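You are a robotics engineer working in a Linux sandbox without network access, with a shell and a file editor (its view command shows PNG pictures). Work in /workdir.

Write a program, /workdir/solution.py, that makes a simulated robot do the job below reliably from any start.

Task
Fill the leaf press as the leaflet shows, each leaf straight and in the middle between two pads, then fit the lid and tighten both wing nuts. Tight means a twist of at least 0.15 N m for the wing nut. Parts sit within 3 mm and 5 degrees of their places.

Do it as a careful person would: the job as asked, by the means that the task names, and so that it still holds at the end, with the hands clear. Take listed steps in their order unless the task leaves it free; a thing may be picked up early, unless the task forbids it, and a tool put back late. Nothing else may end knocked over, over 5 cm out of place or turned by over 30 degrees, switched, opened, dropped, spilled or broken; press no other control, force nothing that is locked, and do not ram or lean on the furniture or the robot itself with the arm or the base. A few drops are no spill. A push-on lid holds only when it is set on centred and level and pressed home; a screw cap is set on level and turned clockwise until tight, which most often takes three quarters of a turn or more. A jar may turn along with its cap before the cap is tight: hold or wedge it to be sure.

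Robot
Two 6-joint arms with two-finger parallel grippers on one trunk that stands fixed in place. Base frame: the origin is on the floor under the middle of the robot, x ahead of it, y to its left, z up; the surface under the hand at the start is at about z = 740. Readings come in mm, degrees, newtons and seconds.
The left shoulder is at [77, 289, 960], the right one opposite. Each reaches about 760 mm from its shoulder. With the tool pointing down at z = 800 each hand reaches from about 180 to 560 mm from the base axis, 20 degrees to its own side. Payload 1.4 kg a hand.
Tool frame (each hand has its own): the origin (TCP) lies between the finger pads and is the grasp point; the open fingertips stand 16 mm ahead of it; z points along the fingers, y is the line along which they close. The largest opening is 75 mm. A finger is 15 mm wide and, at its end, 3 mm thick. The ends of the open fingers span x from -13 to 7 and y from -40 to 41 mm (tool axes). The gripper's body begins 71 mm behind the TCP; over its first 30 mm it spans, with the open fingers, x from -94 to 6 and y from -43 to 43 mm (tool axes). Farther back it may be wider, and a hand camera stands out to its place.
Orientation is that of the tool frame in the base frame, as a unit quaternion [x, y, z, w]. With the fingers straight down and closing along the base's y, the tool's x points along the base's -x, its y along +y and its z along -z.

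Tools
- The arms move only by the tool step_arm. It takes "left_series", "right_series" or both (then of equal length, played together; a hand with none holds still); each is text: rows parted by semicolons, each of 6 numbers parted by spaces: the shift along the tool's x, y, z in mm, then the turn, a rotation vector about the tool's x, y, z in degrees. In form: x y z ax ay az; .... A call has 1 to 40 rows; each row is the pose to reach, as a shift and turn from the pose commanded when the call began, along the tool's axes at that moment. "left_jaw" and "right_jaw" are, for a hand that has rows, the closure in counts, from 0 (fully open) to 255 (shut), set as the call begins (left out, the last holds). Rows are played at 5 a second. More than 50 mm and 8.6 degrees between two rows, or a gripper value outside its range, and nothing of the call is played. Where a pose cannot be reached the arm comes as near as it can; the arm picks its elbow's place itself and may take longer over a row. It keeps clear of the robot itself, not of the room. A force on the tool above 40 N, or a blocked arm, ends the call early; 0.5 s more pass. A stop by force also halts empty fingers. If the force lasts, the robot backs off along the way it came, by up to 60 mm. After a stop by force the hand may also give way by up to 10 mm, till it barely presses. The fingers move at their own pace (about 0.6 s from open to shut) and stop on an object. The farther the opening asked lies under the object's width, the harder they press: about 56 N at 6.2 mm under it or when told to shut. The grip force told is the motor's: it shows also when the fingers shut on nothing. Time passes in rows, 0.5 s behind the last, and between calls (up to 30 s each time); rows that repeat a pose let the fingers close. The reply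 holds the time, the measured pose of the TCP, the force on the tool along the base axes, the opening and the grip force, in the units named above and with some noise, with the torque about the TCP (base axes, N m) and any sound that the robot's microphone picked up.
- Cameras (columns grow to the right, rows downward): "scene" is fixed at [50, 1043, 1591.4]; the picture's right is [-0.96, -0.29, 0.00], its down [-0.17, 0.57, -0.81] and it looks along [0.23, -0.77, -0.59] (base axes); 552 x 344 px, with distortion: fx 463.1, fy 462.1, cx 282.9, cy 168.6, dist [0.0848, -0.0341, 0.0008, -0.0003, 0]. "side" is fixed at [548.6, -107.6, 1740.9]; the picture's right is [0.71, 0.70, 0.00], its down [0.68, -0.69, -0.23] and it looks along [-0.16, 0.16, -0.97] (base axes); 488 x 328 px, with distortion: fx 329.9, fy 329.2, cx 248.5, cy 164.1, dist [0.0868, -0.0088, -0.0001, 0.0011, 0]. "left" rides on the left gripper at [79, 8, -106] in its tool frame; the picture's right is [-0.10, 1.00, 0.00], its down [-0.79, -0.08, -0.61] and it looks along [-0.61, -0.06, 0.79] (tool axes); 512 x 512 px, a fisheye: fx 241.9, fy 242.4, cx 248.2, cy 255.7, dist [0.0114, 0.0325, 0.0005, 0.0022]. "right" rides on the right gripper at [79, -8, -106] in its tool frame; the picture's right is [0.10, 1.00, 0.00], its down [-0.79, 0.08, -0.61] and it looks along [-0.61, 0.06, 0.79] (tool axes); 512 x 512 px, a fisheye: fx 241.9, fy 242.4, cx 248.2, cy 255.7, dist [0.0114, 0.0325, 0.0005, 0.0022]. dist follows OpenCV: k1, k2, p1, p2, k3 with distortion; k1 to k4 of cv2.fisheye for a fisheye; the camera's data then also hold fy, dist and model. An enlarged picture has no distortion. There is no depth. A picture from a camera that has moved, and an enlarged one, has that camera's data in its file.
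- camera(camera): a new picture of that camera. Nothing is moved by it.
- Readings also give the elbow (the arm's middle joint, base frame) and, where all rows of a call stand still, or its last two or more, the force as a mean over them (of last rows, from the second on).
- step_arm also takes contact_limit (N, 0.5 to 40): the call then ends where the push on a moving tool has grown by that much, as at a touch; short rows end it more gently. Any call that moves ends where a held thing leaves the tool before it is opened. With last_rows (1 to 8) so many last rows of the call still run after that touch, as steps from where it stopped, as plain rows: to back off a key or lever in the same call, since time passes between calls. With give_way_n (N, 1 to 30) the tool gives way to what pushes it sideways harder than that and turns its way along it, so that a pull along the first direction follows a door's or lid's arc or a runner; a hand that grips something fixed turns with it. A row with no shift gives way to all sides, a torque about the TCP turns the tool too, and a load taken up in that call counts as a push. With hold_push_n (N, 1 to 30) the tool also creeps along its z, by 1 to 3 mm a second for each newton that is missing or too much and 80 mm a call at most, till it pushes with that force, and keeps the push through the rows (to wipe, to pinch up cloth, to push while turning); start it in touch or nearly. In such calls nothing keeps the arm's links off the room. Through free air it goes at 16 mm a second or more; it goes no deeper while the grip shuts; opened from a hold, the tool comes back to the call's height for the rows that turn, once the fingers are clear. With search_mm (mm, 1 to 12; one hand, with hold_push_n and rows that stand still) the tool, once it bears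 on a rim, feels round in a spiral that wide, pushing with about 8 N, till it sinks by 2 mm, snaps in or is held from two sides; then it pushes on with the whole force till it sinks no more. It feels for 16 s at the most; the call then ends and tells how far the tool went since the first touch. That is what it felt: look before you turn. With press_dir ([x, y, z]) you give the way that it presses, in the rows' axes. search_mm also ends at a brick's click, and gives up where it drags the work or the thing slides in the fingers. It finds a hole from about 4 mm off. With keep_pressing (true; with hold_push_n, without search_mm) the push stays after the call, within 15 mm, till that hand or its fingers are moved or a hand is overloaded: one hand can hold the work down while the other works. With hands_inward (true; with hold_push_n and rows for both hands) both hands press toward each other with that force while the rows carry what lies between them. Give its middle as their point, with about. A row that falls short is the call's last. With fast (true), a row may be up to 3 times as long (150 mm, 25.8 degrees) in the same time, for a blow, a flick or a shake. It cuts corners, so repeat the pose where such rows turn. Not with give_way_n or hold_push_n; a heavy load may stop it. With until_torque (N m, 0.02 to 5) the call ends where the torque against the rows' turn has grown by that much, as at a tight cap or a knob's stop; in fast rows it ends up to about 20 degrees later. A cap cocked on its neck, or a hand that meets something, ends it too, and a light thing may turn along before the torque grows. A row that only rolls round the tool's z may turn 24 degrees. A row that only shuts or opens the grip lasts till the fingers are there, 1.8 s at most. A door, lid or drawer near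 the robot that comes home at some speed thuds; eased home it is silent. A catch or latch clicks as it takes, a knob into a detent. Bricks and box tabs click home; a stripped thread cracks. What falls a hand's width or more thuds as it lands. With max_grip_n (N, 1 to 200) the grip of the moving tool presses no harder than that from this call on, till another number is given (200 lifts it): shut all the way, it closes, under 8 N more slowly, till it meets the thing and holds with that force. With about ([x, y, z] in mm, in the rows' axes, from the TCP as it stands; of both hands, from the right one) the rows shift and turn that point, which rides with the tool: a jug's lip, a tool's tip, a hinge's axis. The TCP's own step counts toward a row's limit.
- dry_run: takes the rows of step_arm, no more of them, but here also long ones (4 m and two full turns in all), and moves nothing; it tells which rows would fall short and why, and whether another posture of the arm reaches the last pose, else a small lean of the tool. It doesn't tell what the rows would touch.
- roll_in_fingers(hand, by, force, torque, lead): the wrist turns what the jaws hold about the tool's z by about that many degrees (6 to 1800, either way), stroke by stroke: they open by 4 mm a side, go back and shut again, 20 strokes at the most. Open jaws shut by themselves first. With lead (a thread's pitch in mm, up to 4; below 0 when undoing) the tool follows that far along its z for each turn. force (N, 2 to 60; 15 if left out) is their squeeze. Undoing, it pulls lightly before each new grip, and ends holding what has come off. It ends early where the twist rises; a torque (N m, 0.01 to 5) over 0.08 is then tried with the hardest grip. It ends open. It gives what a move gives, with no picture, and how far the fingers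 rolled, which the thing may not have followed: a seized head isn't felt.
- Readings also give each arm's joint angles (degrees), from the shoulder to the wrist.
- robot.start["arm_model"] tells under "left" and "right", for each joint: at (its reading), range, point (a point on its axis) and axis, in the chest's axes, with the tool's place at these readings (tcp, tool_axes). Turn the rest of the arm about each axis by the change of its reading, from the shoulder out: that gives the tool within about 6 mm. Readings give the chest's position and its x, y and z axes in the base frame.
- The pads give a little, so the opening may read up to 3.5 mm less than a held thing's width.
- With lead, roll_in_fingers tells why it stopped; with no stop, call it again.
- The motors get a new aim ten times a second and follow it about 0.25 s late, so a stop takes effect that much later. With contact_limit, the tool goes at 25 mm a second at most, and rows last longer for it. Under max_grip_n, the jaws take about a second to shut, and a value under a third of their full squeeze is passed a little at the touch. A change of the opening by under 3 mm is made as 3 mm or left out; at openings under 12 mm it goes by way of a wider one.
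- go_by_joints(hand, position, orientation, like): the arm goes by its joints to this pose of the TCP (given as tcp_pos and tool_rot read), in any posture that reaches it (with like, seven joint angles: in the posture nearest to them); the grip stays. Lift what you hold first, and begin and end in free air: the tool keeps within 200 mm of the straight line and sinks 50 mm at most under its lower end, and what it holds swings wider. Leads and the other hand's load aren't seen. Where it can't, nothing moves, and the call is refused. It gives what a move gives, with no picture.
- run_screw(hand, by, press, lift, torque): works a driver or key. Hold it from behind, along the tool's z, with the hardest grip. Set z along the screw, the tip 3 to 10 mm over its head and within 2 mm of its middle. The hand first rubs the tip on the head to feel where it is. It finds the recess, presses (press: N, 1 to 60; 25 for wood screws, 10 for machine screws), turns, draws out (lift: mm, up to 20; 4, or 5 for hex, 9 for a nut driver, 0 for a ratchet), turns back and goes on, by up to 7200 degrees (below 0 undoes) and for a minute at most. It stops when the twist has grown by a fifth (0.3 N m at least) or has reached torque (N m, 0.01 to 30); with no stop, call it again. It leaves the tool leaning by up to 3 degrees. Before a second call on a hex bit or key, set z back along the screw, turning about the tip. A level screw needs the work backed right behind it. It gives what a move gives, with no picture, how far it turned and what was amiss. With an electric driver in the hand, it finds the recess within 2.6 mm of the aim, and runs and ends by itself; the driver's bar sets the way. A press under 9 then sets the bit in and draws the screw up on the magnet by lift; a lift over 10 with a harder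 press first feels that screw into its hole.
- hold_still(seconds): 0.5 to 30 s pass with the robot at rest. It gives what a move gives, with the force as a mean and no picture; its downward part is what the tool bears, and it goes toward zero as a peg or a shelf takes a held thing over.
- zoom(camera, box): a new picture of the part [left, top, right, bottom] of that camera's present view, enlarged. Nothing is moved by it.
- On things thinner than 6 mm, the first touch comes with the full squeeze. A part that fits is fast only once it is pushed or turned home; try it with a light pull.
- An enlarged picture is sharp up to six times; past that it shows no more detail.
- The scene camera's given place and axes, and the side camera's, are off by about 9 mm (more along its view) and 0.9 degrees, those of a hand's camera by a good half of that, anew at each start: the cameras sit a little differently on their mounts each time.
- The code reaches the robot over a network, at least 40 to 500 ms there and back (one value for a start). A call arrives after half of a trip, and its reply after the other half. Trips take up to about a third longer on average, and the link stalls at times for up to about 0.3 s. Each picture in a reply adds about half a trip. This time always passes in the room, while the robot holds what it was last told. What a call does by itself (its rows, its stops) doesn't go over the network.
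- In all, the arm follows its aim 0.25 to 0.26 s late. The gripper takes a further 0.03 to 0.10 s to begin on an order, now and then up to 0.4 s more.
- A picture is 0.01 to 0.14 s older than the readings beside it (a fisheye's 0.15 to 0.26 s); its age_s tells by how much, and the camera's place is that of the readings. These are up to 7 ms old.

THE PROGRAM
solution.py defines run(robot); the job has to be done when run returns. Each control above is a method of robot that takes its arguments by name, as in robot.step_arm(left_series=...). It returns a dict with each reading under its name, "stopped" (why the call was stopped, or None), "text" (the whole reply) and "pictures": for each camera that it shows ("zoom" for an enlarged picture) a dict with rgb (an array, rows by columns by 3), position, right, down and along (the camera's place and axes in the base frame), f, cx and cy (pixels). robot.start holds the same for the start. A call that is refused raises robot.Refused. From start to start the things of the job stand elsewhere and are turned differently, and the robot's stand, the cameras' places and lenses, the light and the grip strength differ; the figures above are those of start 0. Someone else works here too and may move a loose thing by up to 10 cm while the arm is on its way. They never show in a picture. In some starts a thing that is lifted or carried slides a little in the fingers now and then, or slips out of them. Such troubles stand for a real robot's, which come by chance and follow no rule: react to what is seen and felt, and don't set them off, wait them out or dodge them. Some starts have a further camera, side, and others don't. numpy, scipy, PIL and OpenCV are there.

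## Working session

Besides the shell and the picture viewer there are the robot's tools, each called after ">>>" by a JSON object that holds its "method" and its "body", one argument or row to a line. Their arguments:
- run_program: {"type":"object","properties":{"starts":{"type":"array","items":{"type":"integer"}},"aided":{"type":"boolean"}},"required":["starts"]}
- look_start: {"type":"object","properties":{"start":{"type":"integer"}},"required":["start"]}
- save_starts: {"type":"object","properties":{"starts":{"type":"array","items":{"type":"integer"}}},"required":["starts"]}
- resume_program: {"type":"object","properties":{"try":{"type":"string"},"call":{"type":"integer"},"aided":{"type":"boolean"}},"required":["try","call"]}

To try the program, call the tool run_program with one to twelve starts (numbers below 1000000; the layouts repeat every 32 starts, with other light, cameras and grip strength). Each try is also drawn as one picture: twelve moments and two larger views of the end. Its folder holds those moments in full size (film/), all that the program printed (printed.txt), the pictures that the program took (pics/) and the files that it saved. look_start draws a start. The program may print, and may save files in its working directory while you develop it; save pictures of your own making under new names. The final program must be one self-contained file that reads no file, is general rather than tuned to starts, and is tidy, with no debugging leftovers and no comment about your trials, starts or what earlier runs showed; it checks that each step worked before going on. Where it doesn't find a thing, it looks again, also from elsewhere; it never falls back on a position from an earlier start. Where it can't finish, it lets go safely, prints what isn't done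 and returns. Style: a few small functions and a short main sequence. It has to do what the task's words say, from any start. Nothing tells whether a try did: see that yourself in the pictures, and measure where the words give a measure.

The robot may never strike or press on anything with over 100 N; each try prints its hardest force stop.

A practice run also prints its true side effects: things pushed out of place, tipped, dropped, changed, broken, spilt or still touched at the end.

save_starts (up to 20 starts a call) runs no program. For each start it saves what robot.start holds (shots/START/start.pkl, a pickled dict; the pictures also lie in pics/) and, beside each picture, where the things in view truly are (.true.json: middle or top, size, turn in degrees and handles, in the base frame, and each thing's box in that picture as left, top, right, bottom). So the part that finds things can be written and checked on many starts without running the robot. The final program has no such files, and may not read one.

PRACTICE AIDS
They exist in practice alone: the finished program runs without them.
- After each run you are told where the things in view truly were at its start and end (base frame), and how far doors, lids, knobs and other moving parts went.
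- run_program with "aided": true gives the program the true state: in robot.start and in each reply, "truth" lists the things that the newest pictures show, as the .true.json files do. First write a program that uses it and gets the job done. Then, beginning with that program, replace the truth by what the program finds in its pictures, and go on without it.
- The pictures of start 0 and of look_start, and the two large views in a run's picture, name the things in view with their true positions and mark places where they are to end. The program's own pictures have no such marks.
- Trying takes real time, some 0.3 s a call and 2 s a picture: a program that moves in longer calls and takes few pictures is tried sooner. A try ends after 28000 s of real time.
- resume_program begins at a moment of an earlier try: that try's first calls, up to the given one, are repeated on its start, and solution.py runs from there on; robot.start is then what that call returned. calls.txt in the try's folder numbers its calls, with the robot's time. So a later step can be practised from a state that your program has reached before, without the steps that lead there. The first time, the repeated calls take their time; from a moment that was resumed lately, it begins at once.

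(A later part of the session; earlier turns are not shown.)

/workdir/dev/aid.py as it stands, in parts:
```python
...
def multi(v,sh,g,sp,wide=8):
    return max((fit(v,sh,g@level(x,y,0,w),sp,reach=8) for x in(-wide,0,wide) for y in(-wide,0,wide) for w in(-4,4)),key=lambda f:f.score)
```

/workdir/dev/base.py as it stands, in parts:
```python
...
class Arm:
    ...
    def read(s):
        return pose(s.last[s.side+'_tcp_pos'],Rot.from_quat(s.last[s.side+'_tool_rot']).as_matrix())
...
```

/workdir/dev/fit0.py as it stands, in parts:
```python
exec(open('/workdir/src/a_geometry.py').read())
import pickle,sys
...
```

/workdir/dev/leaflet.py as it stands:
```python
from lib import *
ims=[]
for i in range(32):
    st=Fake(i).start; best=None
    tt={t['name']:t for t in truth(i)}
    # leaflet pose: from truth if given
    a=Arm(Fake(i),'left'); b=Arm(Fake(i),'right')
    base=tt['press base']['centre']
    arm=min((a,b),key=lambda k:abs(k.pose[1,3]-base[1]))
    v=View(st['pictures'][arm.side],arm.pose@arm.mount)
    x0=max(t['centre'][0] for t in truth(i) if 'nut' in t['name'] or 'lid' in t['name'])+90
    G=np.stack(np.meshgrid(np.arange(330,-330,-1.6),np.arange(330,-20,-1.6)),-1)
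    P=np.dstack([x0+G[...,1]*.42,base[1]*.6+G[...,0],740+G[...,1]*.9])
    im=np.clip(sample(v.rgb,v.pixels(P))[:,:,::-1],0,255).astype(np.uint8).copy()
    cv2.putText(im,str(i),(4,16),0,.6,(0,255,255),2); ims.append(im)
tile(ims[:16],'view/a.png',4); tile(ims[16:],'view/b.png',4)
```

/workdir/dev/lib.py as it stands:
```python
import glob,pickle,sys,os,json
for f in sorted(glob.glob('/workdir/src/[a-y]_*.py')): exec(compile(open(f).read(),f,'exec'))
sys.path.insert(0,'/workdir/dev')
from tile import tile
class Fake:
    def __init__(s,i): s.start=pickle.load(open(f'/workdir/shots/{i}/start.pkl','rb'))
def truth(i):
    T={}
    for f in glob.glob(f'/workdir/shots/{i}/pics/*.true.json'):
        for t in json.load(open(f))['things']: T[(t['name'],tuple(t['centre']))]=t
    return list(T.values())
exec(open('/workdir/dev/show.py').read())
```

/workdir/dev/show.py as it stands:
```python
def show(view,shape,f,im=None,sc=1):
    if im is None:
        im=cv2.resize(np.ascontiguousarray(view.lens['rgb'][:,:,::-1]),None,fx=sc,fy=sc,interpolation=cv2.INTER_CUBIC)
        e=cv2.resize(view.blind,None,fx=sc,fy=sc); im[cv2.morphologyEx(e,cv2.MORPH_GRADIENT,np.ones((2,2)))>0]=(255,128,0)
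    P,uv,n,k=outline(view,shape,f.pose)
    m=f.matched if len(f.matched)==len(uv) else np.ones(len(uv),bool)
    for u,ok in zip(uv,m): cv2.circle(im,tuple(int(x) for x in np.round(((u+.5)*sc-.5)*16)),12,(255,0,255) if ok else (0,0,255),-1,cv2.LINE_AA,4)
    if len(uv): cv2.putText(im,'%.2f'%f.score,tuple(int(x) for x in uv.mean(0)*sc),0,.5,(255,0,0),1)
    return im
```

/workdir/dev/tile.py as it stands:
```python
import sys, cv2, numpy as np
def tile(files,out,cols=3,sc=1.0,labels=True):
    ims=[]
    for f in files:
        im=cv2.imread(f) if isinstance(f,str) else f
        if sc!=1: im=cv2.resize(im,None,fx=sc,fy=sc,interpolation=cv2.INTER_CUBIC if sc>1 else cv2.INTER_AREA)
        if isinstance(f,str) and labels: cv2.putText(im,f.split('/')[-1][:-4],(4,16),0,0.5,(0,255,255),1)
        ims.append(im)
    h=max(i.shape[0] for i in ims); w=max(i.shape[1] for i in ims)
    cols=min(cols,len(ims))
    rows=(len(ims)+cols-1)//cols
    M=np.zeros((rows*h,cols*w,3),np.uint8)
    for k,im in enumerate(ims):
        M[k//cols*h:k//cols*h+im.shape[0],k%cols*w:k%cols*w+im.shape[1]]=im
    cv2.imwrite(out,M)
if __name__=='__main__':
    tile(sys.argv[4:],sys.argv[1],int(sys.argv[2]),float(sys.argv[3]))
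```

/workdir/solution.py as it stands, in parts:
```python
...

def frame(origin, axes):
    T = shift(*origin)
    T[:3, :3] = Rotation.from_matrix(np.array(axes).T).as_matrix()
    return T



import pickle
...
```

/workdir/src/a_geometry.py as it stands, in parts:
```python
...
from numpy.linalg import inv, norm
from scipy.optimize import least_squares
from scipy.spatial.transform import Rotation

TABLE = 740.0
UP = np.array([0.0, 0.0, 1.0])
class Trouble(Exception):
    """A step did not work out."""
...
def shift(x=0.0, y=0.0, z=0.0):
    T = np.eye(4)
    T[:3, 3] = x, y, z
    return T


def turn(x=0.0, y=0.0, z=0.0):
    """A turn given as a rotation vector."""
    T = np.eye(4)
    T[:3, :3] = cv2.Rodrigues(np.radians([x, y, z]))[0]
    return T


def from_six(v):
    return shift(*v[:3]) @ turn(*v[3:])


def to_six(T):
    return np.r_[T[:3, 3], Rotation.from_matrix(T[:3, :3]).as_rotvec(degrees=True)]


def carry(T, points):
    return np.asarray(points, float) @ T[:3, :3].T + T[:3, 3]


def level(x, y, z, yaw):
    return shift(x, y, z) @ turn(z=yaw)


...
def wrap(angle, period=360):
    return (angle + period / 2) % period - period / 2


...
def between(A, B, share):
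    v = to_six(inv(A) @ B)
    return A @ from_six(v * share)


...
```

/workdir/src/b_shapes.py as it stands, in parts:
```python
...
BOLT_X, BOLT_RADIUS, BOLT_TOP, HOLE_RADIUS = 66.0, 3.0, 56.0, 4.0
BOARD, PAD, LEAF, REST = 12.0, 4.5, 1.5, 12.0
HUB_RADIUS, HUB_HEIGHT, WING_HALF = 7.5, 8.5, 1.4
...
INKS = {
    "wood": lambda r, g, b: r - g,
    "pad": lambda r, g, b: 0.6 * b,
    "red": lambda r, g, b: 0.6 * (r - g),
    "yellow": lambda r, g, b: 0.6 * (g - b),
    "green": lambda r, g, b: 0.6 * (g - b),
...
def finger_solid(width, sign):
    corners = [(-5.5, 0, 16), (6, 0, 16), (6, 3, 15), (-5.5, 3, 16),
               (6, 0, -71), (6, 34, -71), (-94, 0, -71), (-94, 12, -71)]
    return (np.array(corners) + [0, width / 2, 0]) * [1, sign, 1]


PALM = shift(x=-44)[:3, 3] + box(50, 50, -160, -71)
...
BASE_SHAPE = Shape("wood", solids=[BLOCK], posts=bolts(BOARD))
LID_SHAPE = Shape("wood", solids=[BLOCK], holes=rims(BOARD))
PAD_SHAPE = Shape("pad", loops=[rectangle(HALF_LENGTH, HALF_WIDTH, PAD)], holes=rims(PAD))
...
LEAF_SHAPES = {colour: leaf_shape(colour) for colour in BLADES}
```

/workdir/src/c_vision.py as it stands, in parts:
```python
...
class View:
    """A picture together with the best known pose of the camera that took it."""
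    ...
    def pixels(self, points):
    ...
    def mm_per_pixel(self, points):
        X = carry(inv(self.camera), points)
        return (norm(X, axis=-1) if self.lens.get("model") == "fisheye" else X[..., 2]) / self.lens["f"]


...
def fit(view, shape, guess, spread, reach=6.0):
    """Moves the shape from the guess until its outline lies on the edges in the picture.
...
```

View /workdir/view/a.png

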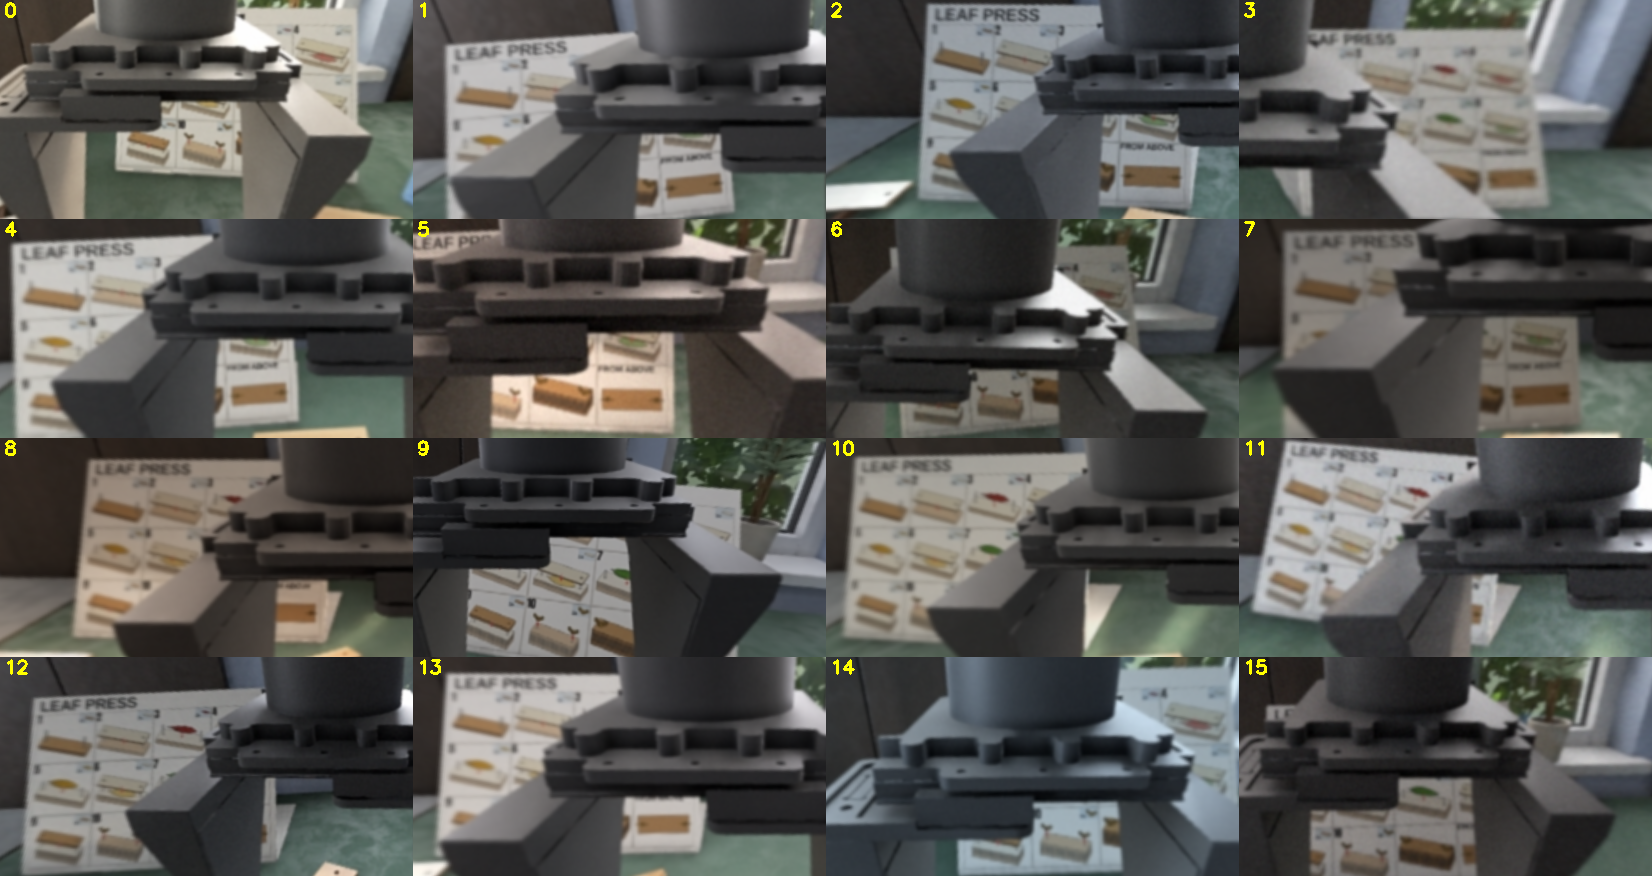

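```bash
cd /workdir && sed -i 's/arm=min(/arm=max(/; s/np.arange(330,-330,-1.6),np.arange(330,-20,-1.6)/np.arange(330,-330,-1.6),np.arange(330,-20,-1.6)/' dev/leaflet.py && sed -i "s/^tile(ims\[:16\].*/tile(ims,'view\/a.png',4,.9)/" dev/leaflet.py && python3 dev/leaflet.py
```

```text
(no output)
```

View /workdir/view/a.png

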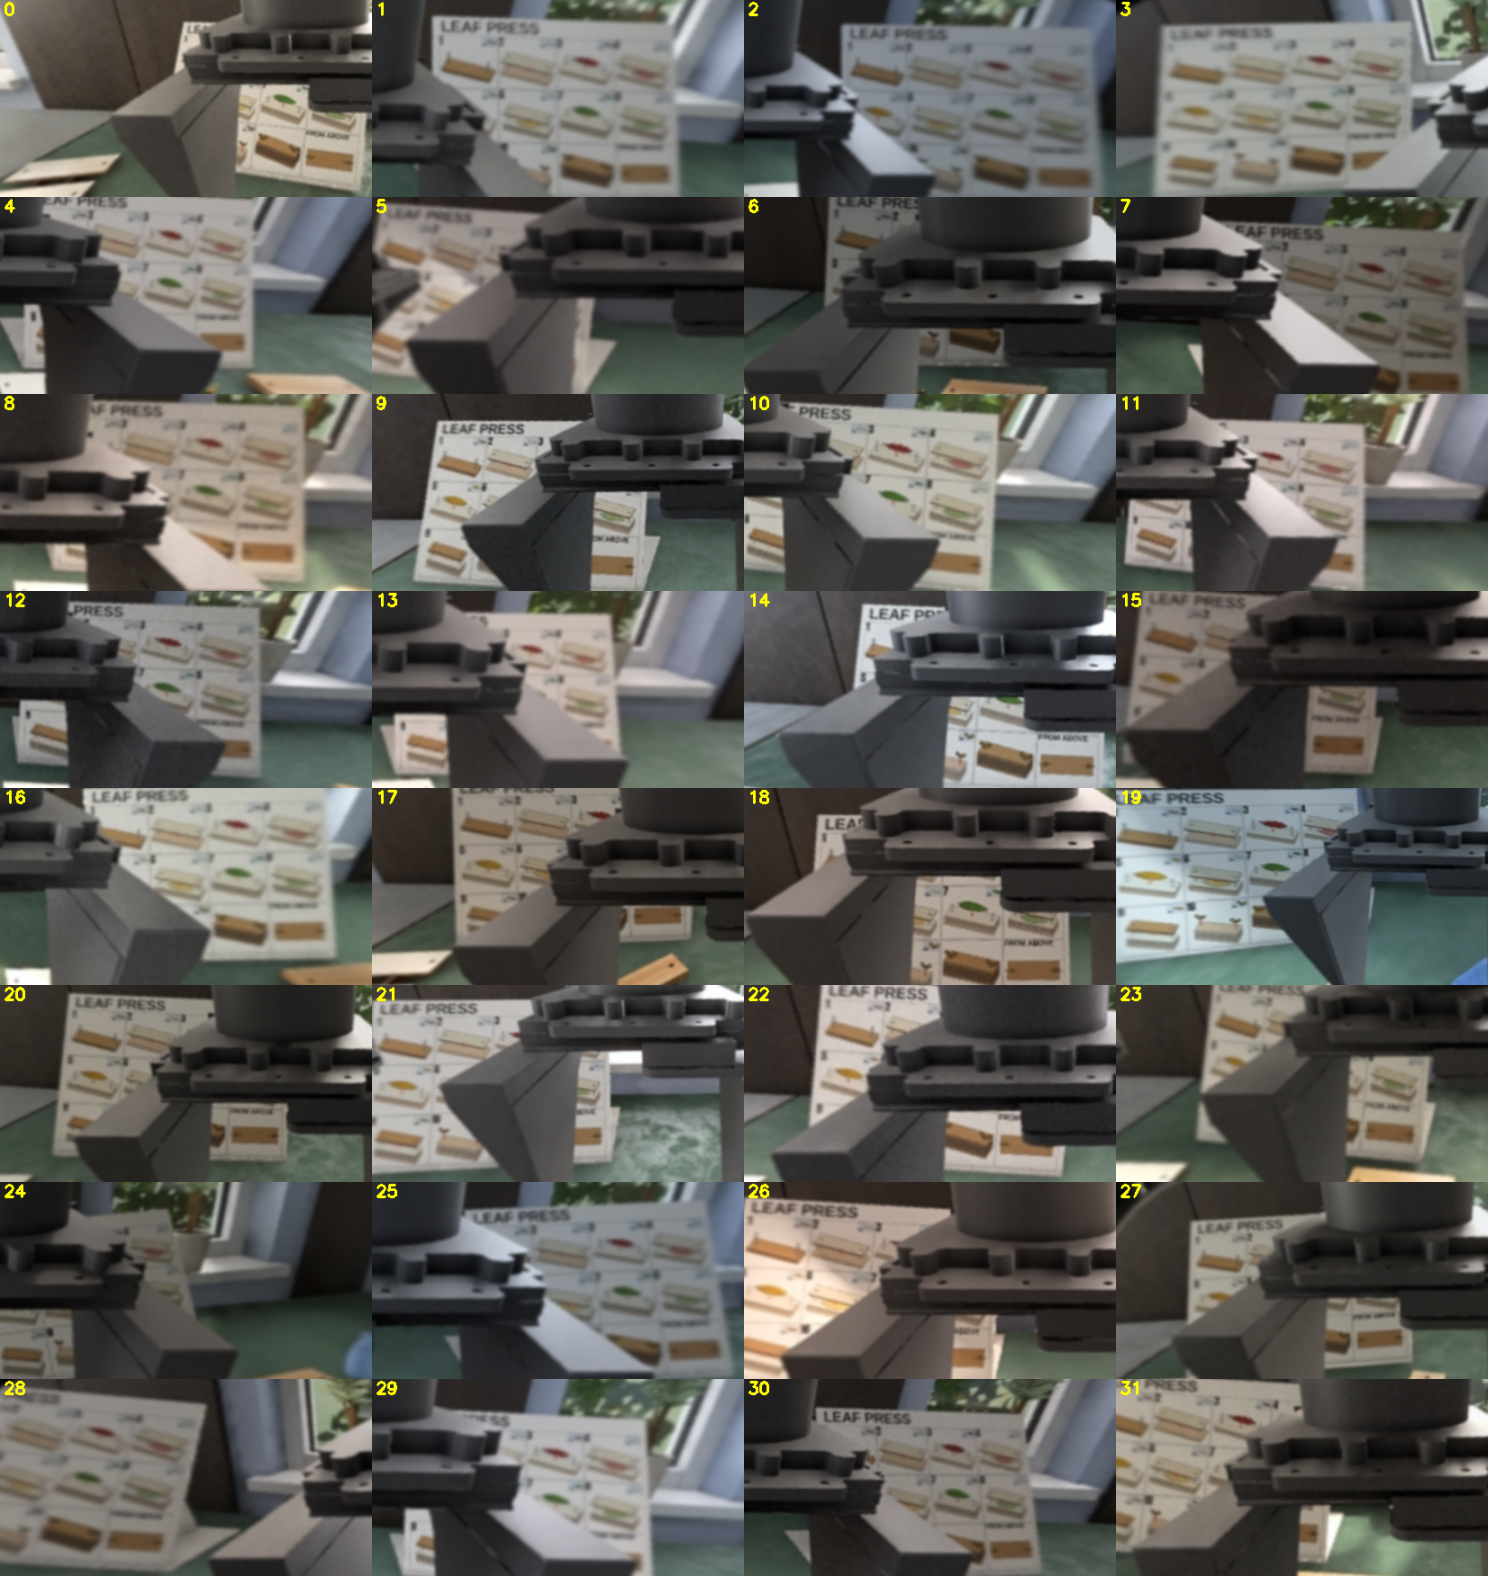

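```bash
cd /workdir && python3 - <<'E'
p='src/b_shapes.py'; s=open(p).read()
s=s.replace("BOARD, PAD, LEAF, REST = 12.0, 4.5, 1.5, 12.0","BOARD, PAD, LEAF, REST, FEET = 12.0, 4.0, 1.5, 12.0, 2.0")
open(p,'w').write(s)
p='src/a_geometry.py'; s=open(p).read()
s=s.replace('''def carry(T, points):''','''def frame(origin, axes):
    T = shift(*origin)
    T[:3, :3] = Rotation.from_matrix(np.array(axes).T).as_matrix()
    return T


def carry(T, points):''')
s=s.replace('''    return np.r_[T[:3, 3], Rotation.from_matrix(T[:3, :3]).as_rotvec(degrees=True)]''','''    return np.r_[T[:3, 3], np.degrees(cv2.Rodrigues(T[:3, :3])[0][:, 0])]''')
s=s.replace("from scipy.optimize import least_squares\n","")
open(p,'w').write(s)
E
cat > src/d_arm.py <<'E'

# ---------------------------------------------------------------- arms

JOINTS = [0, 1, 3, 4, 5, 6]
OPEN = 75.0
DOWN = np.diag([-1.0, 1.0, -1.0, 1.0])
CRUISE = TABLE + 105
PLAY = 0.15
"""Half the backlash of the first joint."""
ERROR_SPREAD = np.r_[1.5, 2, 2, 3, 3, 4, np.tile([1.5, 1, 1, 1, 1, 0.3], 2), 1, 1, 1, 0.05, 1, 1, 1, 0.6, 0.6, 0.3]
"""How large an arm's errors may be: each joint's offset, slope and bend, three sags, backlash, the hand's pose."""
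MARGINS = np.array([3.0, 3.0, 14.0, 3.0, 3.0, 3.0])


def pointing(yaw=0.0, tilt=0.0, lean=0.0):
    """A hand that points down, tilted about its closing line and leaning across it."""
    return turn(z=yaw) @ turn(x=lean) @ turn(y=-tilt) @ DOWN


def hand_at(x, y, z, yaw=0.0, tilt=0.0):
    return shift(x, y, z) @ pointing(yaw, tilt)


class Arm:
    """One arm. All poses that go in and out are true ones, as far as its calibration knows."""

    def __init__(self, robot, side):
        self.robot, self.side, self.sign = robot, side, 1 if side == "left" else -1
        start, model = robot.start, robot.start["arm_model"][side]
        chest = frame(start["chest position"], start["chest axes"])
        self.rest = np.array(model["at"])[JOINTS]
        self.limits = np.array(model["range"])[JOINTS].T
        self.pivots = carry(chest, np.array(model["point"])[JOINTS])
        axes = np.array(model["axis"])[JOINTS] @ chest[:3, :3].T
        self.axes = axes / norm(axes, axis=1)[:, None]
        self.rest_pose = chest @ frame(model["tcp"], model["tool_axes"])
        self.errors = np.zeros(len(ERROR_SPREAD))
        self.holding, self.slack, self.q = [], 0.0, self.rest
        self.note(start)
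        self.aim = self.q
        picture = start["pictures"][side]
        camera = frame(picture["position"], [picture[key] for key in ("right", "down", "along")])
        self.mount = inv(self.chain(self.q)[0]) @ camera

    # ------------------------------------------------------------ kinematics

    def chain(self, q):
        """The tool's nominal pose at these joint angles, and the joints' pivots and axes."""
        T, pivots, axes = np.eye(4), [], []
        for pivot, axis, angle in zip(self.pivots, self.axes, q - self.rest):
            pivots.append(T[:3, :3] @ pivot + T[:3, 3])
            axes.append(T[:3, :3] @ axis)
            step = turn(*(axis * angle))
            step[:3, 3] = pivot - step[:3, :3] @ pivot
            T = T @ step
        return T @ self.rest_pose, np.array(pivots), np.array(axes)

    def error_terms(self, q, slack):
        """How much each entry of the error vector adds to each joint angle."""
        T, pivots, axes = self.chain(q)
        lever = (np.cross(carry(T, PALM.mean(0)) - pivots, -UP) * axes).sum(1) / 300
        away = np.radians(q - [30, 45, 75, 55, 90, 0])
        sag, play = np.diag(lever)[:, 1:4], np.eye(6)[:, :1] * slack / PLAY
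        return np.c_[np.eye(6), np.diag(np.sin(away)), np.diag(1 - np.cos(away)), sag, play]

    def joint_errors(self, q, slack):
        return self.error_terms(q, slack) @ self.errors[:-6] + np.eye(6)[0] * slack

    def true_pose(self, q, slack=0.0):
        return self.chain(q + self.joint_errors(q, slack))[0] @ from_six(self.errors[-6:])

    def nominal_joints(self, T, q, limits=(-360, 360)):
        """Joint angles near q that bring the nominal tool to T, and how far it then misses."""
        last = np.inf
        for _ in range(25):
            now, pivots, axes = self.chain(q)
            miss = np.r_[T[:3, 3] - now[:3, 3], 3 * now[:3, :3] @ to_six(inv(now) @ T)[3:]]
            if norm(miss) < 0.02 or abs(last - norm(miss)) < 0.05:
                break
            last = norm(miss)
            slope = np.c_[np.radians(np.cross(axes, now[:3, 3] - pivots)), 3 * axes].T
            step = np.linalg.solve(slope.T @ slope + 0.01 * np.eye(6), slope.T @ miss)
            q = np.clip(q + step * min(1, 40 / abs(step).max()), *limits)
        return q, norm(miss)

    def solve(self, T, near=None, room=1.0, slack=0.0):
        """The joint angles that truly reach T with some room to their limits, or None."""
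        limits = self.limits + room * np.array([MARGINS, -MARGINS])
        T = T @ inv(from_six(self.errors[-6:]))
        q = self.first_guess(T) if near is None else near
        for _ in range(2):
            errors = self.joint_errors(q, slack)
            q, miss = self.nominal_joints(T, q + errors, limits + errors)
            q = q - errors
            if miss > 0.5:
                return None
        return q

    def first_guess(self, T):
        """A posture that faces T and has the wrist rolled about right."""
        facing = carry(self.rest_pose, PALM.mean(0))
        swing = wrap(self.bearing(carry(T, PALM.mean(0))) - self.bearing(facing))
        q = np.r_[self.rest[0] + swing * self.axes[0, 2], 45, 80, 45, 90, self.rest[5]]
        now, _, axes = self.chain(q)
        roll = wrap(np.degrees(np.arctan2(T[1, 1], T[0, 1]) - np.arctan2(now[1, 1], now[0, 1])))
        q[5] = wrap(q[5] + roll * np.sign(axes[5, 2]))
        return q

    def bearing(self, point):
        """The direction in which a point lies from the arm's foot."""
        return np.degrees(np.arctan2(*(point[:2] - self.pivots[0, :2])[::-1]))

    def distance(self, point):
        return norm(point[:2] - self.pivots[0, :2])

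    # ------------------------------------------------------------ moving

    def note(self, reply, path=()):
        """Takes this arm's readings from a reply."""
        side = self.side
        reading = shift(*reply[side + "_tcp_pos"])
        reading[:3, :3] = Rotation.from_quat(reply[side + "_tool_rot"]).as_matrix()
        q = self.nominal_joints(reading, np.array(reply[side + "_joint angles"])[JOINTS])[0]
        for step in np.diff([self.q[0], *(posture[0] for posture in path if abs(posture[0] - q[0]) > 0.6), q[0]]):
            self.slack = np.clip(self.slack - step, -PLAY, PLAY)
        self.q, self.reply = q, reply
        self.width = reply[side + "_gripper_width"]
        self.force = np.array(reply[side + "_ft_force"])
        self.moment = np.array(reply[side + "_moment"])

    @property
    def pose(self):
        return self.true_pose(self.q, self.slack)

    def play(self, postures, width=None, **options):
        """Runs through these joint postures, five a second. Returns why it stopped, or None."""
        if width is not None:
            options[self.side + "_jaw"] = int(round(255 * (1 - np.clip(width / OPEN, 0, 1))))
        for first in range(0, len(postures), 40):
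            path, origin = postures[first:first + 40], inv(self.chain(self.aim)[0])
            rows = ";".join(" ".join(f"{x:.2f}" for x in to_six(origin @ self.chain(q)[0]).round(2)) for q in path)
            self.note(self.robot.step_arm(**{self.side + "_series": rows}, **options), path)
            self.aim = path[-1]
            off = to_six(inv(self.chain(self.aim)[0]) @ self.chain(self.q)[0])
            if self.reply["stopped"] or norm(off[:3]) > 25 or norm(off[3:]) > 10:
                self.aim = self.q
                return self.reply["stopped"] or "the arm fell short"
        return None

    def swing(self, start, goal, step=35.0):
        """Postures from one to another, evenly spaced in the joints."""
        probes = [self.chain(start + (goal - start) * share)[0] for share in np.linspace(0, 1, 9)]
        moves = np.array([to_six(inv(a) @ b) for a, b in zip(probes, probes[1:])])
        count = int(8 * max(norm(moves[:, :3], axis=1).max() / step, norm(moves[:, 3:], axis=1).max() / 8)) + 1
        return [start + (goal - start) * (i + 1) / count for i in range(count)]

    def line(self, start, T, step=12.0):
        """Postures along a straight line to T, or None where some of it is out of reach."""
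        q, begin = start, self.true_pose(start, self.slack)
        move = to_six(inv(begin) @ T)
        count = int(max(norm(move[:3]) / step, norm(move[3:]) / 7)) + 1
        postures = []
        for i in range(count):
            q = self.solve(between(begin, T, (i + 1) / count), q, room=0.4, slack=self.slack)
            if q is None:
                return None
            postures.append(q)
        return postures

    def slide(self, T, step=12.0, width=None, **options):
        """Moves along a straight line from where the hand is. Returns why it stopped, or None."""
        self.aim = self.q
        postures = self.line(self.q, T, step)
        if postures is None:
            raise Trouble(f"the {self.side} hand cannot reach its aim")
        return self.play(postures + postures[-1:], width, **options)

    def settle(self, T, within=0.8, step=12.0, tries=8):
        """Goes to T in free air and makes up for what the soft joints leave over."""
        for _ in range(tries):
            if self.slide(T, step):
                raise Trouble(f"the {self.side} arm was stopped: {self.reply['stopped']}")
            off = to_six(inv(T) @ self.pose)
            if norm(off * [1, 1, 0.6, 0.4, 0.4, 1]) < within:
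                break

    def travel(self, T, width=None, height=CRUISE):
        """Goes to T by way of a height at which it clears everything on the table."""
        goal = self.solve(T)
        if goal is None:
            raise Trouble(f"the {self.side} hand cannot reach its aim")
        self.aim = self.q
        rise, drop = self.climb(self.pose, self.q, height), self.climb(T, goal, height)
        stopped = self.play(rise) if rise else None
        across = self.swing(self.aim, (drop or [goal])[-1])
        stopped = stopped or self.play(across + drop[-2::-1] + [goal, goal], width)
        if stopped:
            raise Trouble(f"the {self.side} arm was stopped on its way: {stopped}")

    def climb(self, T, q, height):
        """Postures that lift the hand from T to a height; at the end of its reach it draws back as it rises."""
        postures = []
        inward = self.pivots[0, :2] - T[:2, 3]
        while T[2, 3] < height - 1:
            rise = min(20.0, height - T[2, 3])
            for back in (0, 5, 10, 20):
                raised = shift(*(back * inward / norm(inward)), rise) @ T
                higher = self.solve(raised, q, room=0.7)
                if higher is not None:
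                    break
            else:
                break
            T, q = raised, higher
            postures.append(q)
        return postures

    def grip(self, width, force=200.0, rows=7):
        """Sets the opening and waits for the fingers."""
        self.play([self.aim] * rows, width, max_grip_n=force)

    # ------------------------------------------------------------ the hand's camera

    def blockers(self):
        """What hides the table from the hand's camera: the hand and what it holds."""
        pieces = [finger_solid(self.width, -1), finger_solid(self.width, 1), PALM, *self.holding]
        return [carry(self.pose, piece) for piece in pieces]

    def look(self):
        picture = self.robot.camera(camera=self.side)["pictures"][self.side]
        return View(picture, self.pose @ self.mount, self.blockers())

    def look_closely(self, points, margin=10.0):
        """An enlarged picture that shows these points."""
        wide = View(self.robot.start["pictures"][self.side], self.pose @ self.mount)
        uv = wide.pixels(points)
        room = margin / wide.mm_per_pixel(points)[:, None]
        low, high = np.maximum((uv - room).min(0), 30), np.minimum((uv + room).max(0), wide.size - 30)
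        middle, half = (low + high) / 2, np.maximum((high - low) / 2, 42)
        corners = np.clip(np.r_[middle - half, middle + half], 0, wide.size.min())
        picture = self.robot.zoom(camera=self.side, box=[int(x) for x in corners])["pictures"]["zoom"]
        return View(picture, self.pose @ self.mount, self.blockers())


class Calibration:
    """Works out both arms' errors from all sightings of parts that lie level at a known height."""

    NOISE = np.diag([0.3, 0.3, 0.5, 0.3, 0.25, 0.1]) ** 2

    def __init__(self, arms):
        self.arms, self.marks, self.sightings = arms, [], []

    def new_mark(self, pose):
        self.marks.append(pose)
        return len(self.marks) - 1

    def add(self, arm, mark, found):
        """Takes in one sighting of a mark and returns the level pose that it gives."""
        weight = np.linalg.cholesky(inv(4 * inv(found.firmness + 1e-3 * np.eye(6)) + self.NOISE)).T
        seen = inv(arm.pose) @ found.pose
        self.sightings.append((arm, arm.q, arm.slack, mark, seen, weight))
        for _ in range(3):
            self.improve()
        off = to_six(inv(self.marks[mark]) @ arm.pose @ seen)
        free = [0, 1, 2, 5]
        x, y, z, yaw = np.linalg.lstsq(np.r_[weight[:, free], [[0, 0, 1, 0]]], np.r_[weight @ off, 0], rcond=None)[0]
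        return self.marks[mark] @ level(x, y, z, yaw)

    def improve(self):
        """One step of robust least squares over the errors and the marks' places."""
        count = len(ERROR_SPREAD)
        stiffness = np.r_[np.tile(ERROR_SPREAD ** -2, 2), np.full(3 * len(self.marks), 1e-4)]
        normal = np.diag(stiffness)
        pull = -stiffness * np.r_[self.arms[0].errors, self.arms[1].errors, np.zeros(3 * len(self.marks))]
        for arm, q, slack, mark, seen, weight in self.sightings:
            hand, pivots, axes = arm.chain(q + arm.joint_errors(q, slack))
            part, back = hand @ from_six(arm.errors[-6:]) @ seen, self.marks[mark][:3, :3].T
            pivots, axes = np.r_[pivots, [hand[:3, 3]] * 3], np.r_[axes, hand[:3, :3].T]
            turns = np.r_[back @ np.radians(np.cross(axes, part[:3, 3] - pivots)).T, back @ axes.T]
            shifts = np.r_[back @ hand[:3, :3], np.zeros((3, 3))]
            slope = np.zeros((6, len(pull)))
            first = self.arms.index(arm) * count
            slope[:, first:first + count] = np.c_[turns[:, :6] @ arm.error_terms(q, slack), shifts, turns[:, 6:]]
            slope[[0, 1, 5], 2 * count + 3 * mark + np.arange(3)] = -1
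            slope, misfit = weight @ slope, weight @ to_six(inv(self.marks[mark]) @ part)
            trust = 1 / np.sqrt(1 + misfit @ misfit / 25)
            normal += trust * slope.T @ slope
            pull -= trust * slope.T @ misfit
        step = np.linalg.solve(normal, pull)
        for arm, change in zip(self.arms, step[:2 * count].reshape(2, -1)):
            arm.errors = arm.errors + change
        self.marks = [T @ level(x, y, 0, yaw) for T, (x, y, yaw) in zip(self.marks, step[2 * count:].reshape(-1, 3))]
E
cat > dev/cal6.py <<'E'
from lib import *
import time
exec(open('/workdir/dev/aid.py').read())
SH={'base':BASE_SHAPE,'lid':LID_SHAPE,**LEAF_SHAPES}
class R: pass
for run in sys.argv[1:]:
    D=pickle.load(open(f'runs/{run}/log.pkl','rb')); r=R(); r.start=D['start']
    arms={s:Arm(r,s) for s in('left','right')}; cal=Calibration(list(arms.values())); marks={}
    for d in D['log']:
        a=arms[d['side']]; a.slack=-PLAY*np.sign(d['q'][0]-a.q[0]); a.q=d['q']; a.mount=d['mount']; a.width=d['width']
        g=d['g'] if d['name']!='base' else d['g']@shift(z=2)
        if d['name'] not in marks: marks[d['name']]=cal.new_mark(g)
        m=marks[d['name']]; G=cal.marks[m]
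        v=View(d['zoom'],a.pose@a.mount,a.blockers()); sh=SH.get(d['name'],PAD_SHAPE)
        f=fit(v,sh,G,[20,20,10,4,4,8],reach=8)
        if f.score<.9: f=multi(v,sh,G,[20,20,10,4,4,8])
        t=time.time()
        if f.score>.85: P=cal.add(a,m,f)
        print(d['side'],d['name'],'%.2f'%f.score,'innov',to_six(inv(G)@f.pose),'vs truth',to_six(inv(g)@P)[[0,1,2,5]],'%.2f'%(time.time()-t))
    for a in arms.values(): print(a.errors)
E
time python3 dev/cal6.py 008_start0 008_start1
```

```text
left base 0.96 innov [  2.01 -10.    -0.04  -0.72  -1.66   3.58] vs truth [-7.35 -5.44 -0.    3.34] 0.00
left base 0.94 innov [-2.51  1.37  0.63 -0.13  0.2   0.09] vs truth [-5.93 -1.66  0.05  1.05] 0.00
left base 0.94 innov [ 2.11 -1.76  0.92 -0.58 -0.1   0.4 ] vs truth [-5.99 -0.62  0.    0.58] 0.01
left base 0.96 innov [-0.36 -0.44 -0.52 -0.3  -0.09  0.3 ] vs truth [-6.5  -0.08 -0.2   0.14] 0.01
left base 0.94 innov [ 0.81  0.08  0.61 -0.07 -0.22  0.16] vs truth [-7.23 -0.55  0.3  -0.16] 0.01
left base 0.91 innov [ 0.54  0.16  0.95 -0.02 -0.19  0.06] vs truth [-7.24 -0.43  0.49 -0.43] 0.01
left base 0.91 innov [ 0.1   2.36 -1.32 -0.13 -0.25 -0.  ] vs truth [-7.32 -0.9  -0.43 -0.81] 0.01
left base 0.98 innov [-0.71  0.76 -1.86  0.25  0.11 -0.1 ] vs truth [-7.41 -1.55 -1.01 -0.86] 0.01
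left base 0.97 innov [-0.06 -0.34 -1.09 -0.09 -0.03  0.12] vs truth [-7.63 -2.1  -0.63 -0.7 ] 0.02
left pad0 0.97 innov [-4.07 -6.73  0.16  0.4   0.43 -0.3 ] vs truth [-4.04 -6.66  0.1  -0.39] 0.02
left pad0 0.99 innov [-0.88 -1.34  0.27  0.47  0.61  0.2 ] vs truth [-4.56 -7.54  0.09 -0.29] 0.02
left pad0 0.99 innov [-0.92 -0.25 -0.    0.01  0.65  0.13] vs truth [-5.53 -6.48 -0.07 -0.21] 0.02
left pad1 1.00 innov [-5.08 -5.47 -0.78  0.14  0.57  0.27] vs truth [-4.93 -5.45 -0.33  0.25] 0.02
left pad1 0.97 innov [ 0.33  0.09  0.19 -0.08  0.92 -0.32] vs truth [-3.27 -5.03 -0.11 -0.15] 0.02
left pad1 0.98 innov [ 0.91  0.52 -0.16  0.69  0.32 -0.16] vs truth [-2.69 -4.84 -0.06 -0.11] 0.03
right base 0.96 innov [  5.84 -10.13   1.09  -1.3    1.93  -3.75] vs truth [-1.37  2.87  0.01  0.78] 0.03
right base 0.96 innov [ 1.26 -1.49 -2.63 -0.89  0.39 -0.39] vs truth [ 0.34  4.46 -0.03  1.14] 0.03
right base 0.95 innov [ 0.13  0.85 -0.12  0.42 -0.16  0.02] vs truth [ 1.19  5.01 -0.05  1.32] 0.03
right base 0.93 innov [-0.71  0.41  0.44 -0.01 -0.06  0.04] vs truth [-0.33  4.44  0.22  1.12] 0.03
right base 0.96 innov [-0.45  0.58 -0.2   0.53  0.03 -0.32] vs truth [ 0.68  5.25 -0.09  1.1 ] 0.03
right base 0.94 innov [ 1.66 -0.75  1.09 -0.13 -0.38  0.23] vs truth [1.81 6.13 0.35 1.6 ] 0.04
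right base 0.98 innov [ 0.02  1.53 -0.37  0.45  0.01  0.17] vs truth [ 0.93  6.14 -0.17  1.47] 0.04
right base 0.94 innov [-1.01  0.13  0.85  0.01  0.37 -0.19] vs truth [1.88 6.35 0.59 1.45] 0.04
right base 0.96 innov [ 1.44 -1.85 -0.16 -0.23  0.2  -0.13] vs truth [ 4.79  6.6  -0.15  1.82] 0.04
right green 0.98 innov [-6.8   5.39  0.81  0.39  0.19  2.38] vs truth [-6.2   5.14  0.22  2.28] 0.04
right green 0.97 innov [ 0.68 -0.59  0.81  0.27 -0.56 -0.  ] vs truth [-5.3   4.64  0.23  2.29] 0.04
right green 0.99 innov [ 0.07  1.08  0.45  0.36 -0.67 -0.42] vs truth [-4.65  5.13  0.18  2.1 ] 0.05
right red 0.93 innov [-8.39  5.01 -0.47  0.04 -0.54  2.15] vs truth [-8.12  4.99 -0.34  2.13] 0.05
right red 0.93 innov [ 0.96 -1.8  -0.28 -0.02 -1.26 -1.13] vs truth [-8.52  4.04  0.02  1.89] 0.05
right red 0.97 innov [-0.45  0.26 -0.74  0.6  -0.6  -0.19] vs truth [-8.97  4.87 -0.33  2.15] 0.05
right yellow 0.95 innov [-11.39   5.7   -1.89   0.08   0.52   1.98] vs truth [-10.79   5.71  -1.     1.91] 0.05
right yellow 0.97 innov [-0.2   0.18 -1.74 -0.26  0.37  0.01] vs truth [-10.65   5.63  -0.96   1.81] 0.05
right yellow 0.95 innov [ 0.99 -0.66 -1.92 -0.75 -0.83  0.08] vs truth [-9.17  5.92 -0.86  1.91] 0.05
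right lid 1.00 innov [-11.72   6.38  -0.81  -0.18  -0.58   1.88] vs truth [-11.5    6.18  -0.67   1.78] 0.06
right lid 0.96 innov [ 0.37  0.4  -1.22  0.36 -0.13 -0.15] vs truth [-12.13   5.89  -0.79   1.69] 0.06
right lid 1.00 innov [ 0.22  0.13 -1.03 -0.04 -0.15  0.09] vs truth [-12.11   5.97  -0.72   1.87] 0.07
[-2.02  0.36 -0.84  1.52 -0.32 -4.18 -0.09 -0.39  0.14 -0.72 -0.52  0.03 -0.66  0.06  0.1  -1.16 -0.77 -0.07  0.29  0.02  0.15  0.01  0.04 -0.49  0.04  0.4   0.29  0.06]
[ 1.66 -0.48 -0.41 -2.51  0.39 -4.29  0.07  0.16  0.04 -0.18 -0.19 -0.01 -0.55  1.13  0.01 -0.43  0.31  0.04  0.29  0.22  0.3  -0.06  0.02  0.24  0.06  0.1   0.43 -0.04]
left base 0.99 innov [-4.33  7.56 -0.44  1.68  2.26 -4.54] vs truth [ 8.38 -0.54 -0.01 -4.82] 0.00
left base 0.97 innov [-5.5   3.2  -0.48  0.25  1.31 -0.15] vs truth [11.44  6.03  0.11  0.16] 0.00
left base 0.68 innov [-0.87 -1.4  -4.81  3.01  1.9  -0.81] vs truth [11.44  6.03  0.11  0.16] 0.00
left base 0.98 innov [-0.9   0.3  -1.42  0.27  0.15  0.12] vs truth [ 9.98  5.6  -0.14  0.02] 0.01
left base 0.97 innov [-0.47  0.22  0.26  0.2   0.16 -0.01] vs truth [10.11  5.77  0.14 -0.08] 0.01
left base 0.96 innov [-0.48 -0.12  0.39  0.11  0.12 -0.1 ] vs truth [ 9.66  5.42  0.15 -0.38] 0.01
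left base 0.91 innov [ 1.18 -1.15 -1.23  0.69  0.13  0.01] vs truth [ 9.83  5.49 -0.28 -0.69] 0.01
left base 0.76 innov [-3.45 -2.59 -9.    0.46 -0.96  0.04] vs truth [ 9.83  5.49 -0.28 -0.69] 0.00
left base 0.78 innov [-1.82 -1.14 -6.87 -0.53  0.31 -0.34] vs truth [ 9.83  5.49 -0.28 -0.69] 0.00
left pad0 0.98 innov [ -1.67 -13.5    2.53   0.11   0.9   -1.24] vs truth [ -1.07 -16.08   0.49  -0.97] 0.01
left pad0 0.98 innov [-0.13 -1.08  0.21 -0.29  0.76  0.2 ] vs truth [ -1.95 -17.34   0.    -0.77] 0.01
left pad0 0.95 innov [-0.62 -0.16  0.2  -0.39  0.64  0.15] vs truth [ -3.62 -17.39   0.14  -0.34] 0.02
left pad1 0.97 innov [ -4.38 -15.8    0.23  -0.3    0.85  -0.06] vs truth [ -4.52 -15.99   0.07  -0.09] 0.02
left pad1 0.97 innov [ 1.21  1.51  0.85  0.78  0.93 -0.01] vs truth [ -0.72 -14.31   0.28  -0.35] 0.02
left pad1 0.99 innov [-0.6   0.58  0.34  0.41  0.56  0.22] vs truth [ -2.38 -14.09   0.26  -0.19] 0.02
left pad2 0.98 innov [ -0.03 -13.37   1.21  -0.08  -0.14  -0.27] vs truth [  0.5  -13.31   0.54  -0.28] 0.02
left pad2 0.96 innov [-1.57  1.18  1.23  0.28  1.07  0.19] vs truth [  0.67 -12.92   0.37  -0.19] 0.02
left pad2 1.00 innov [-0.62  1.45  1.37  1.42  0.32 -0.11] vs truth [ -0.5  -14.18   0.66  -0.02] 0.03
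right base 0.94 innov [-16.83  -8.82   2.03   1.42   1.82  -1.81] vs truth [11.98 -4.43  0.01  1.95] 0.03
right base 0.94 innov [ 0.69 -0.88  0.25  0.12 -0.1   0.15] vs truth [12.45 -3.43  0.05  1.73] 0.03
right base 0.93 innov [-0.34  0.3   0.03  0.25 -0.08  0.06] vs truth [12.44 -3.08  0.03  1.68] 0.03
right base 0.94 innov [ 0.19 -0.3  -0.07  0.23 -0.04  0.16] vs truth [12.53 -3.8  -0.03  1.83] 0.03
right base 0.98 innov [ 0.95  2.91 -0.04  0.85 -0.52  0.27] vs truth [12.45 -4.98  0.03  1.99] 0.03
right base 0.99 innov [-0.31 -0.05  0.52  0.17  0.13  0.24] vs truth [12.63 -5.87  0.12  2.2 ] 0.03
right base 0.96 innov [-0.13 -0.02 -0.44  0.44 -0.24  0.12] vs truth [12.75 -6.91 -0.11  2.28] 0.04
right base 1.00 innov [-0.53 -0.57  0.55  0.04  0.04  0.01] vs truth [12.5  -8.1   0.21  2.4 ] 0.04
right base 0.93 innov [0.15 0.49 0.56 0.04 0.05 0.07] vs truth [12.93 -7.4   0.35  2.4 ] 0.04
right green 0.99 innov [-7.52 -5.04  0.26 -0.36 -0.7   2.69] vs truth [-7.84 -4.77 -0.01  2.89] 0.04
right green 1.00 innov [-0.37  0.96 -1.73  0.35 -0.32 -0.37] vs truth [-9.27 -3.86 -0.26  2.58] 0.04
right green 0.99 innov [-0.04 -0.25  0.95 -0.04 -0.1   0.1 ] vs truth [-9.61 -4.04  0.38  2.8 ] 0.04
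right red 0.99 innov [-12.63  -3.58  -1.68   0.92  -0.44   2.75] vs truth [-12.56  -4.08  -0.54   2.96] 0.05
right red 0.96 innov [-0.72  0.19 -2.22  1.2  -0.32 -0.25] vs truth [-13.17  -3.93  -0.92   2.72] 0.05
right red 0.97 innov [ 0.42  0.71 -0.83  0.22 -0.51 -0.06] vs truth [-13.15  -3.13  -0.58   2.84] 0.05
right yellow 0.97 innov [-15.06  -4.27  -3.47  -0.08  -1.45   2.55] vs truth [-13.86  -4.51  -1.39   2.45] 0.05
right yellow 0.94 innov [-1.2  -0.42 -1.43  0.46  0.75  0.45] vs truth [-15.18  -5.4   -0.54   2.89] 0.05
right yellow 0.97 innov [-0.63  1.98 -2.33 -0.19  0.25 -0.17] vs truth [-14.2   -4.11  -1.37   2.32] 0.05
right lid 0.98 innov [-15.24  -2.78  -2.25   0.49  -0.03   2.22] vs truth [-14.97  -2.63  -1.42   2.18] 0.05
right lid 0.98 innov [-2.22  1.95  0.53 -0.69 -0.18  0.24] vs truth [-18.89  -1.1    0.15   2.63] 0.06
right lid 0.96 innov [-0.03 -0.61 -1.97  0.13  0.12 -0.11] vs truth [-18.21  -1.93  -1.31   2.39] 0.06
[-2.7   0.56  2.3   1.69  1.4   4.28 -0.33  0.37 -0.87 -1.06 -0.64 -0.05 -0.74  0.15  0.85 -1.44 -0.14 -0.05 -0.99 -0.25  0.64  0.   -0.16 -0.34  0.54  0.36  0.44 -0.  ]
[ 0.99 -0.99 -0.03 -1.19 -2.8  -1.57  0.03  0.27  0.39  0.3  -0.6  -0.05  0.08  1.15  0.02  0.42  0.09  0.26  0.71  0.17  0.77 -0.01  0.39  1.47  0.11 -0.3  -0.51 -0.11]
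real	0m8.297s
user	0m8.277s
sys	0m0.162s
```

```bash
cd /workdir && cat > dev/t_base.py <<'E'
from lib import *
exec(open('/workdir/dev/aid.py').read())
class R: pass
D=pickle.load(open(f'runs/008_start1/log.pkl','rb')); r=R(); r.start=D['start']; ims=[]
for i in (2,7,6):
    d=D['log'][i]; a=Arm(r,d['side']); a.q=d['q']; a.mount=d['mount']
    v=View(d['zoom'],a.pose@a.mount,a.blockers()); f=multi(v,BASE_SHAPE,d['g'],[20,20,10,4,4,8])
    ims.append(show(v,BASE_SHAPE,f)); 
    ink=INKS['wood'](*np.moveaxis(v.rgb,-1,0)); ims.append(cv2.cvtColor(np.clip(ink*3+100,0,255).astype(np.uint8),cv2.COLOR_GRAY2BGR))
    g=np.maximum(v.rgb.max(-1),1); ink=(v.rgb[...,0]-v.rgb[...,1])/(g+15)*200; ims.append(cv2.cvtColor(np.clip(ink*2+100,0,255).astype(np.uint8),cv2.COLOR_GRAY2BGR))
tile(ims,'view/a.png',3,.9)
E
python3 dev/t_base.py
```

```text
(no output)
```

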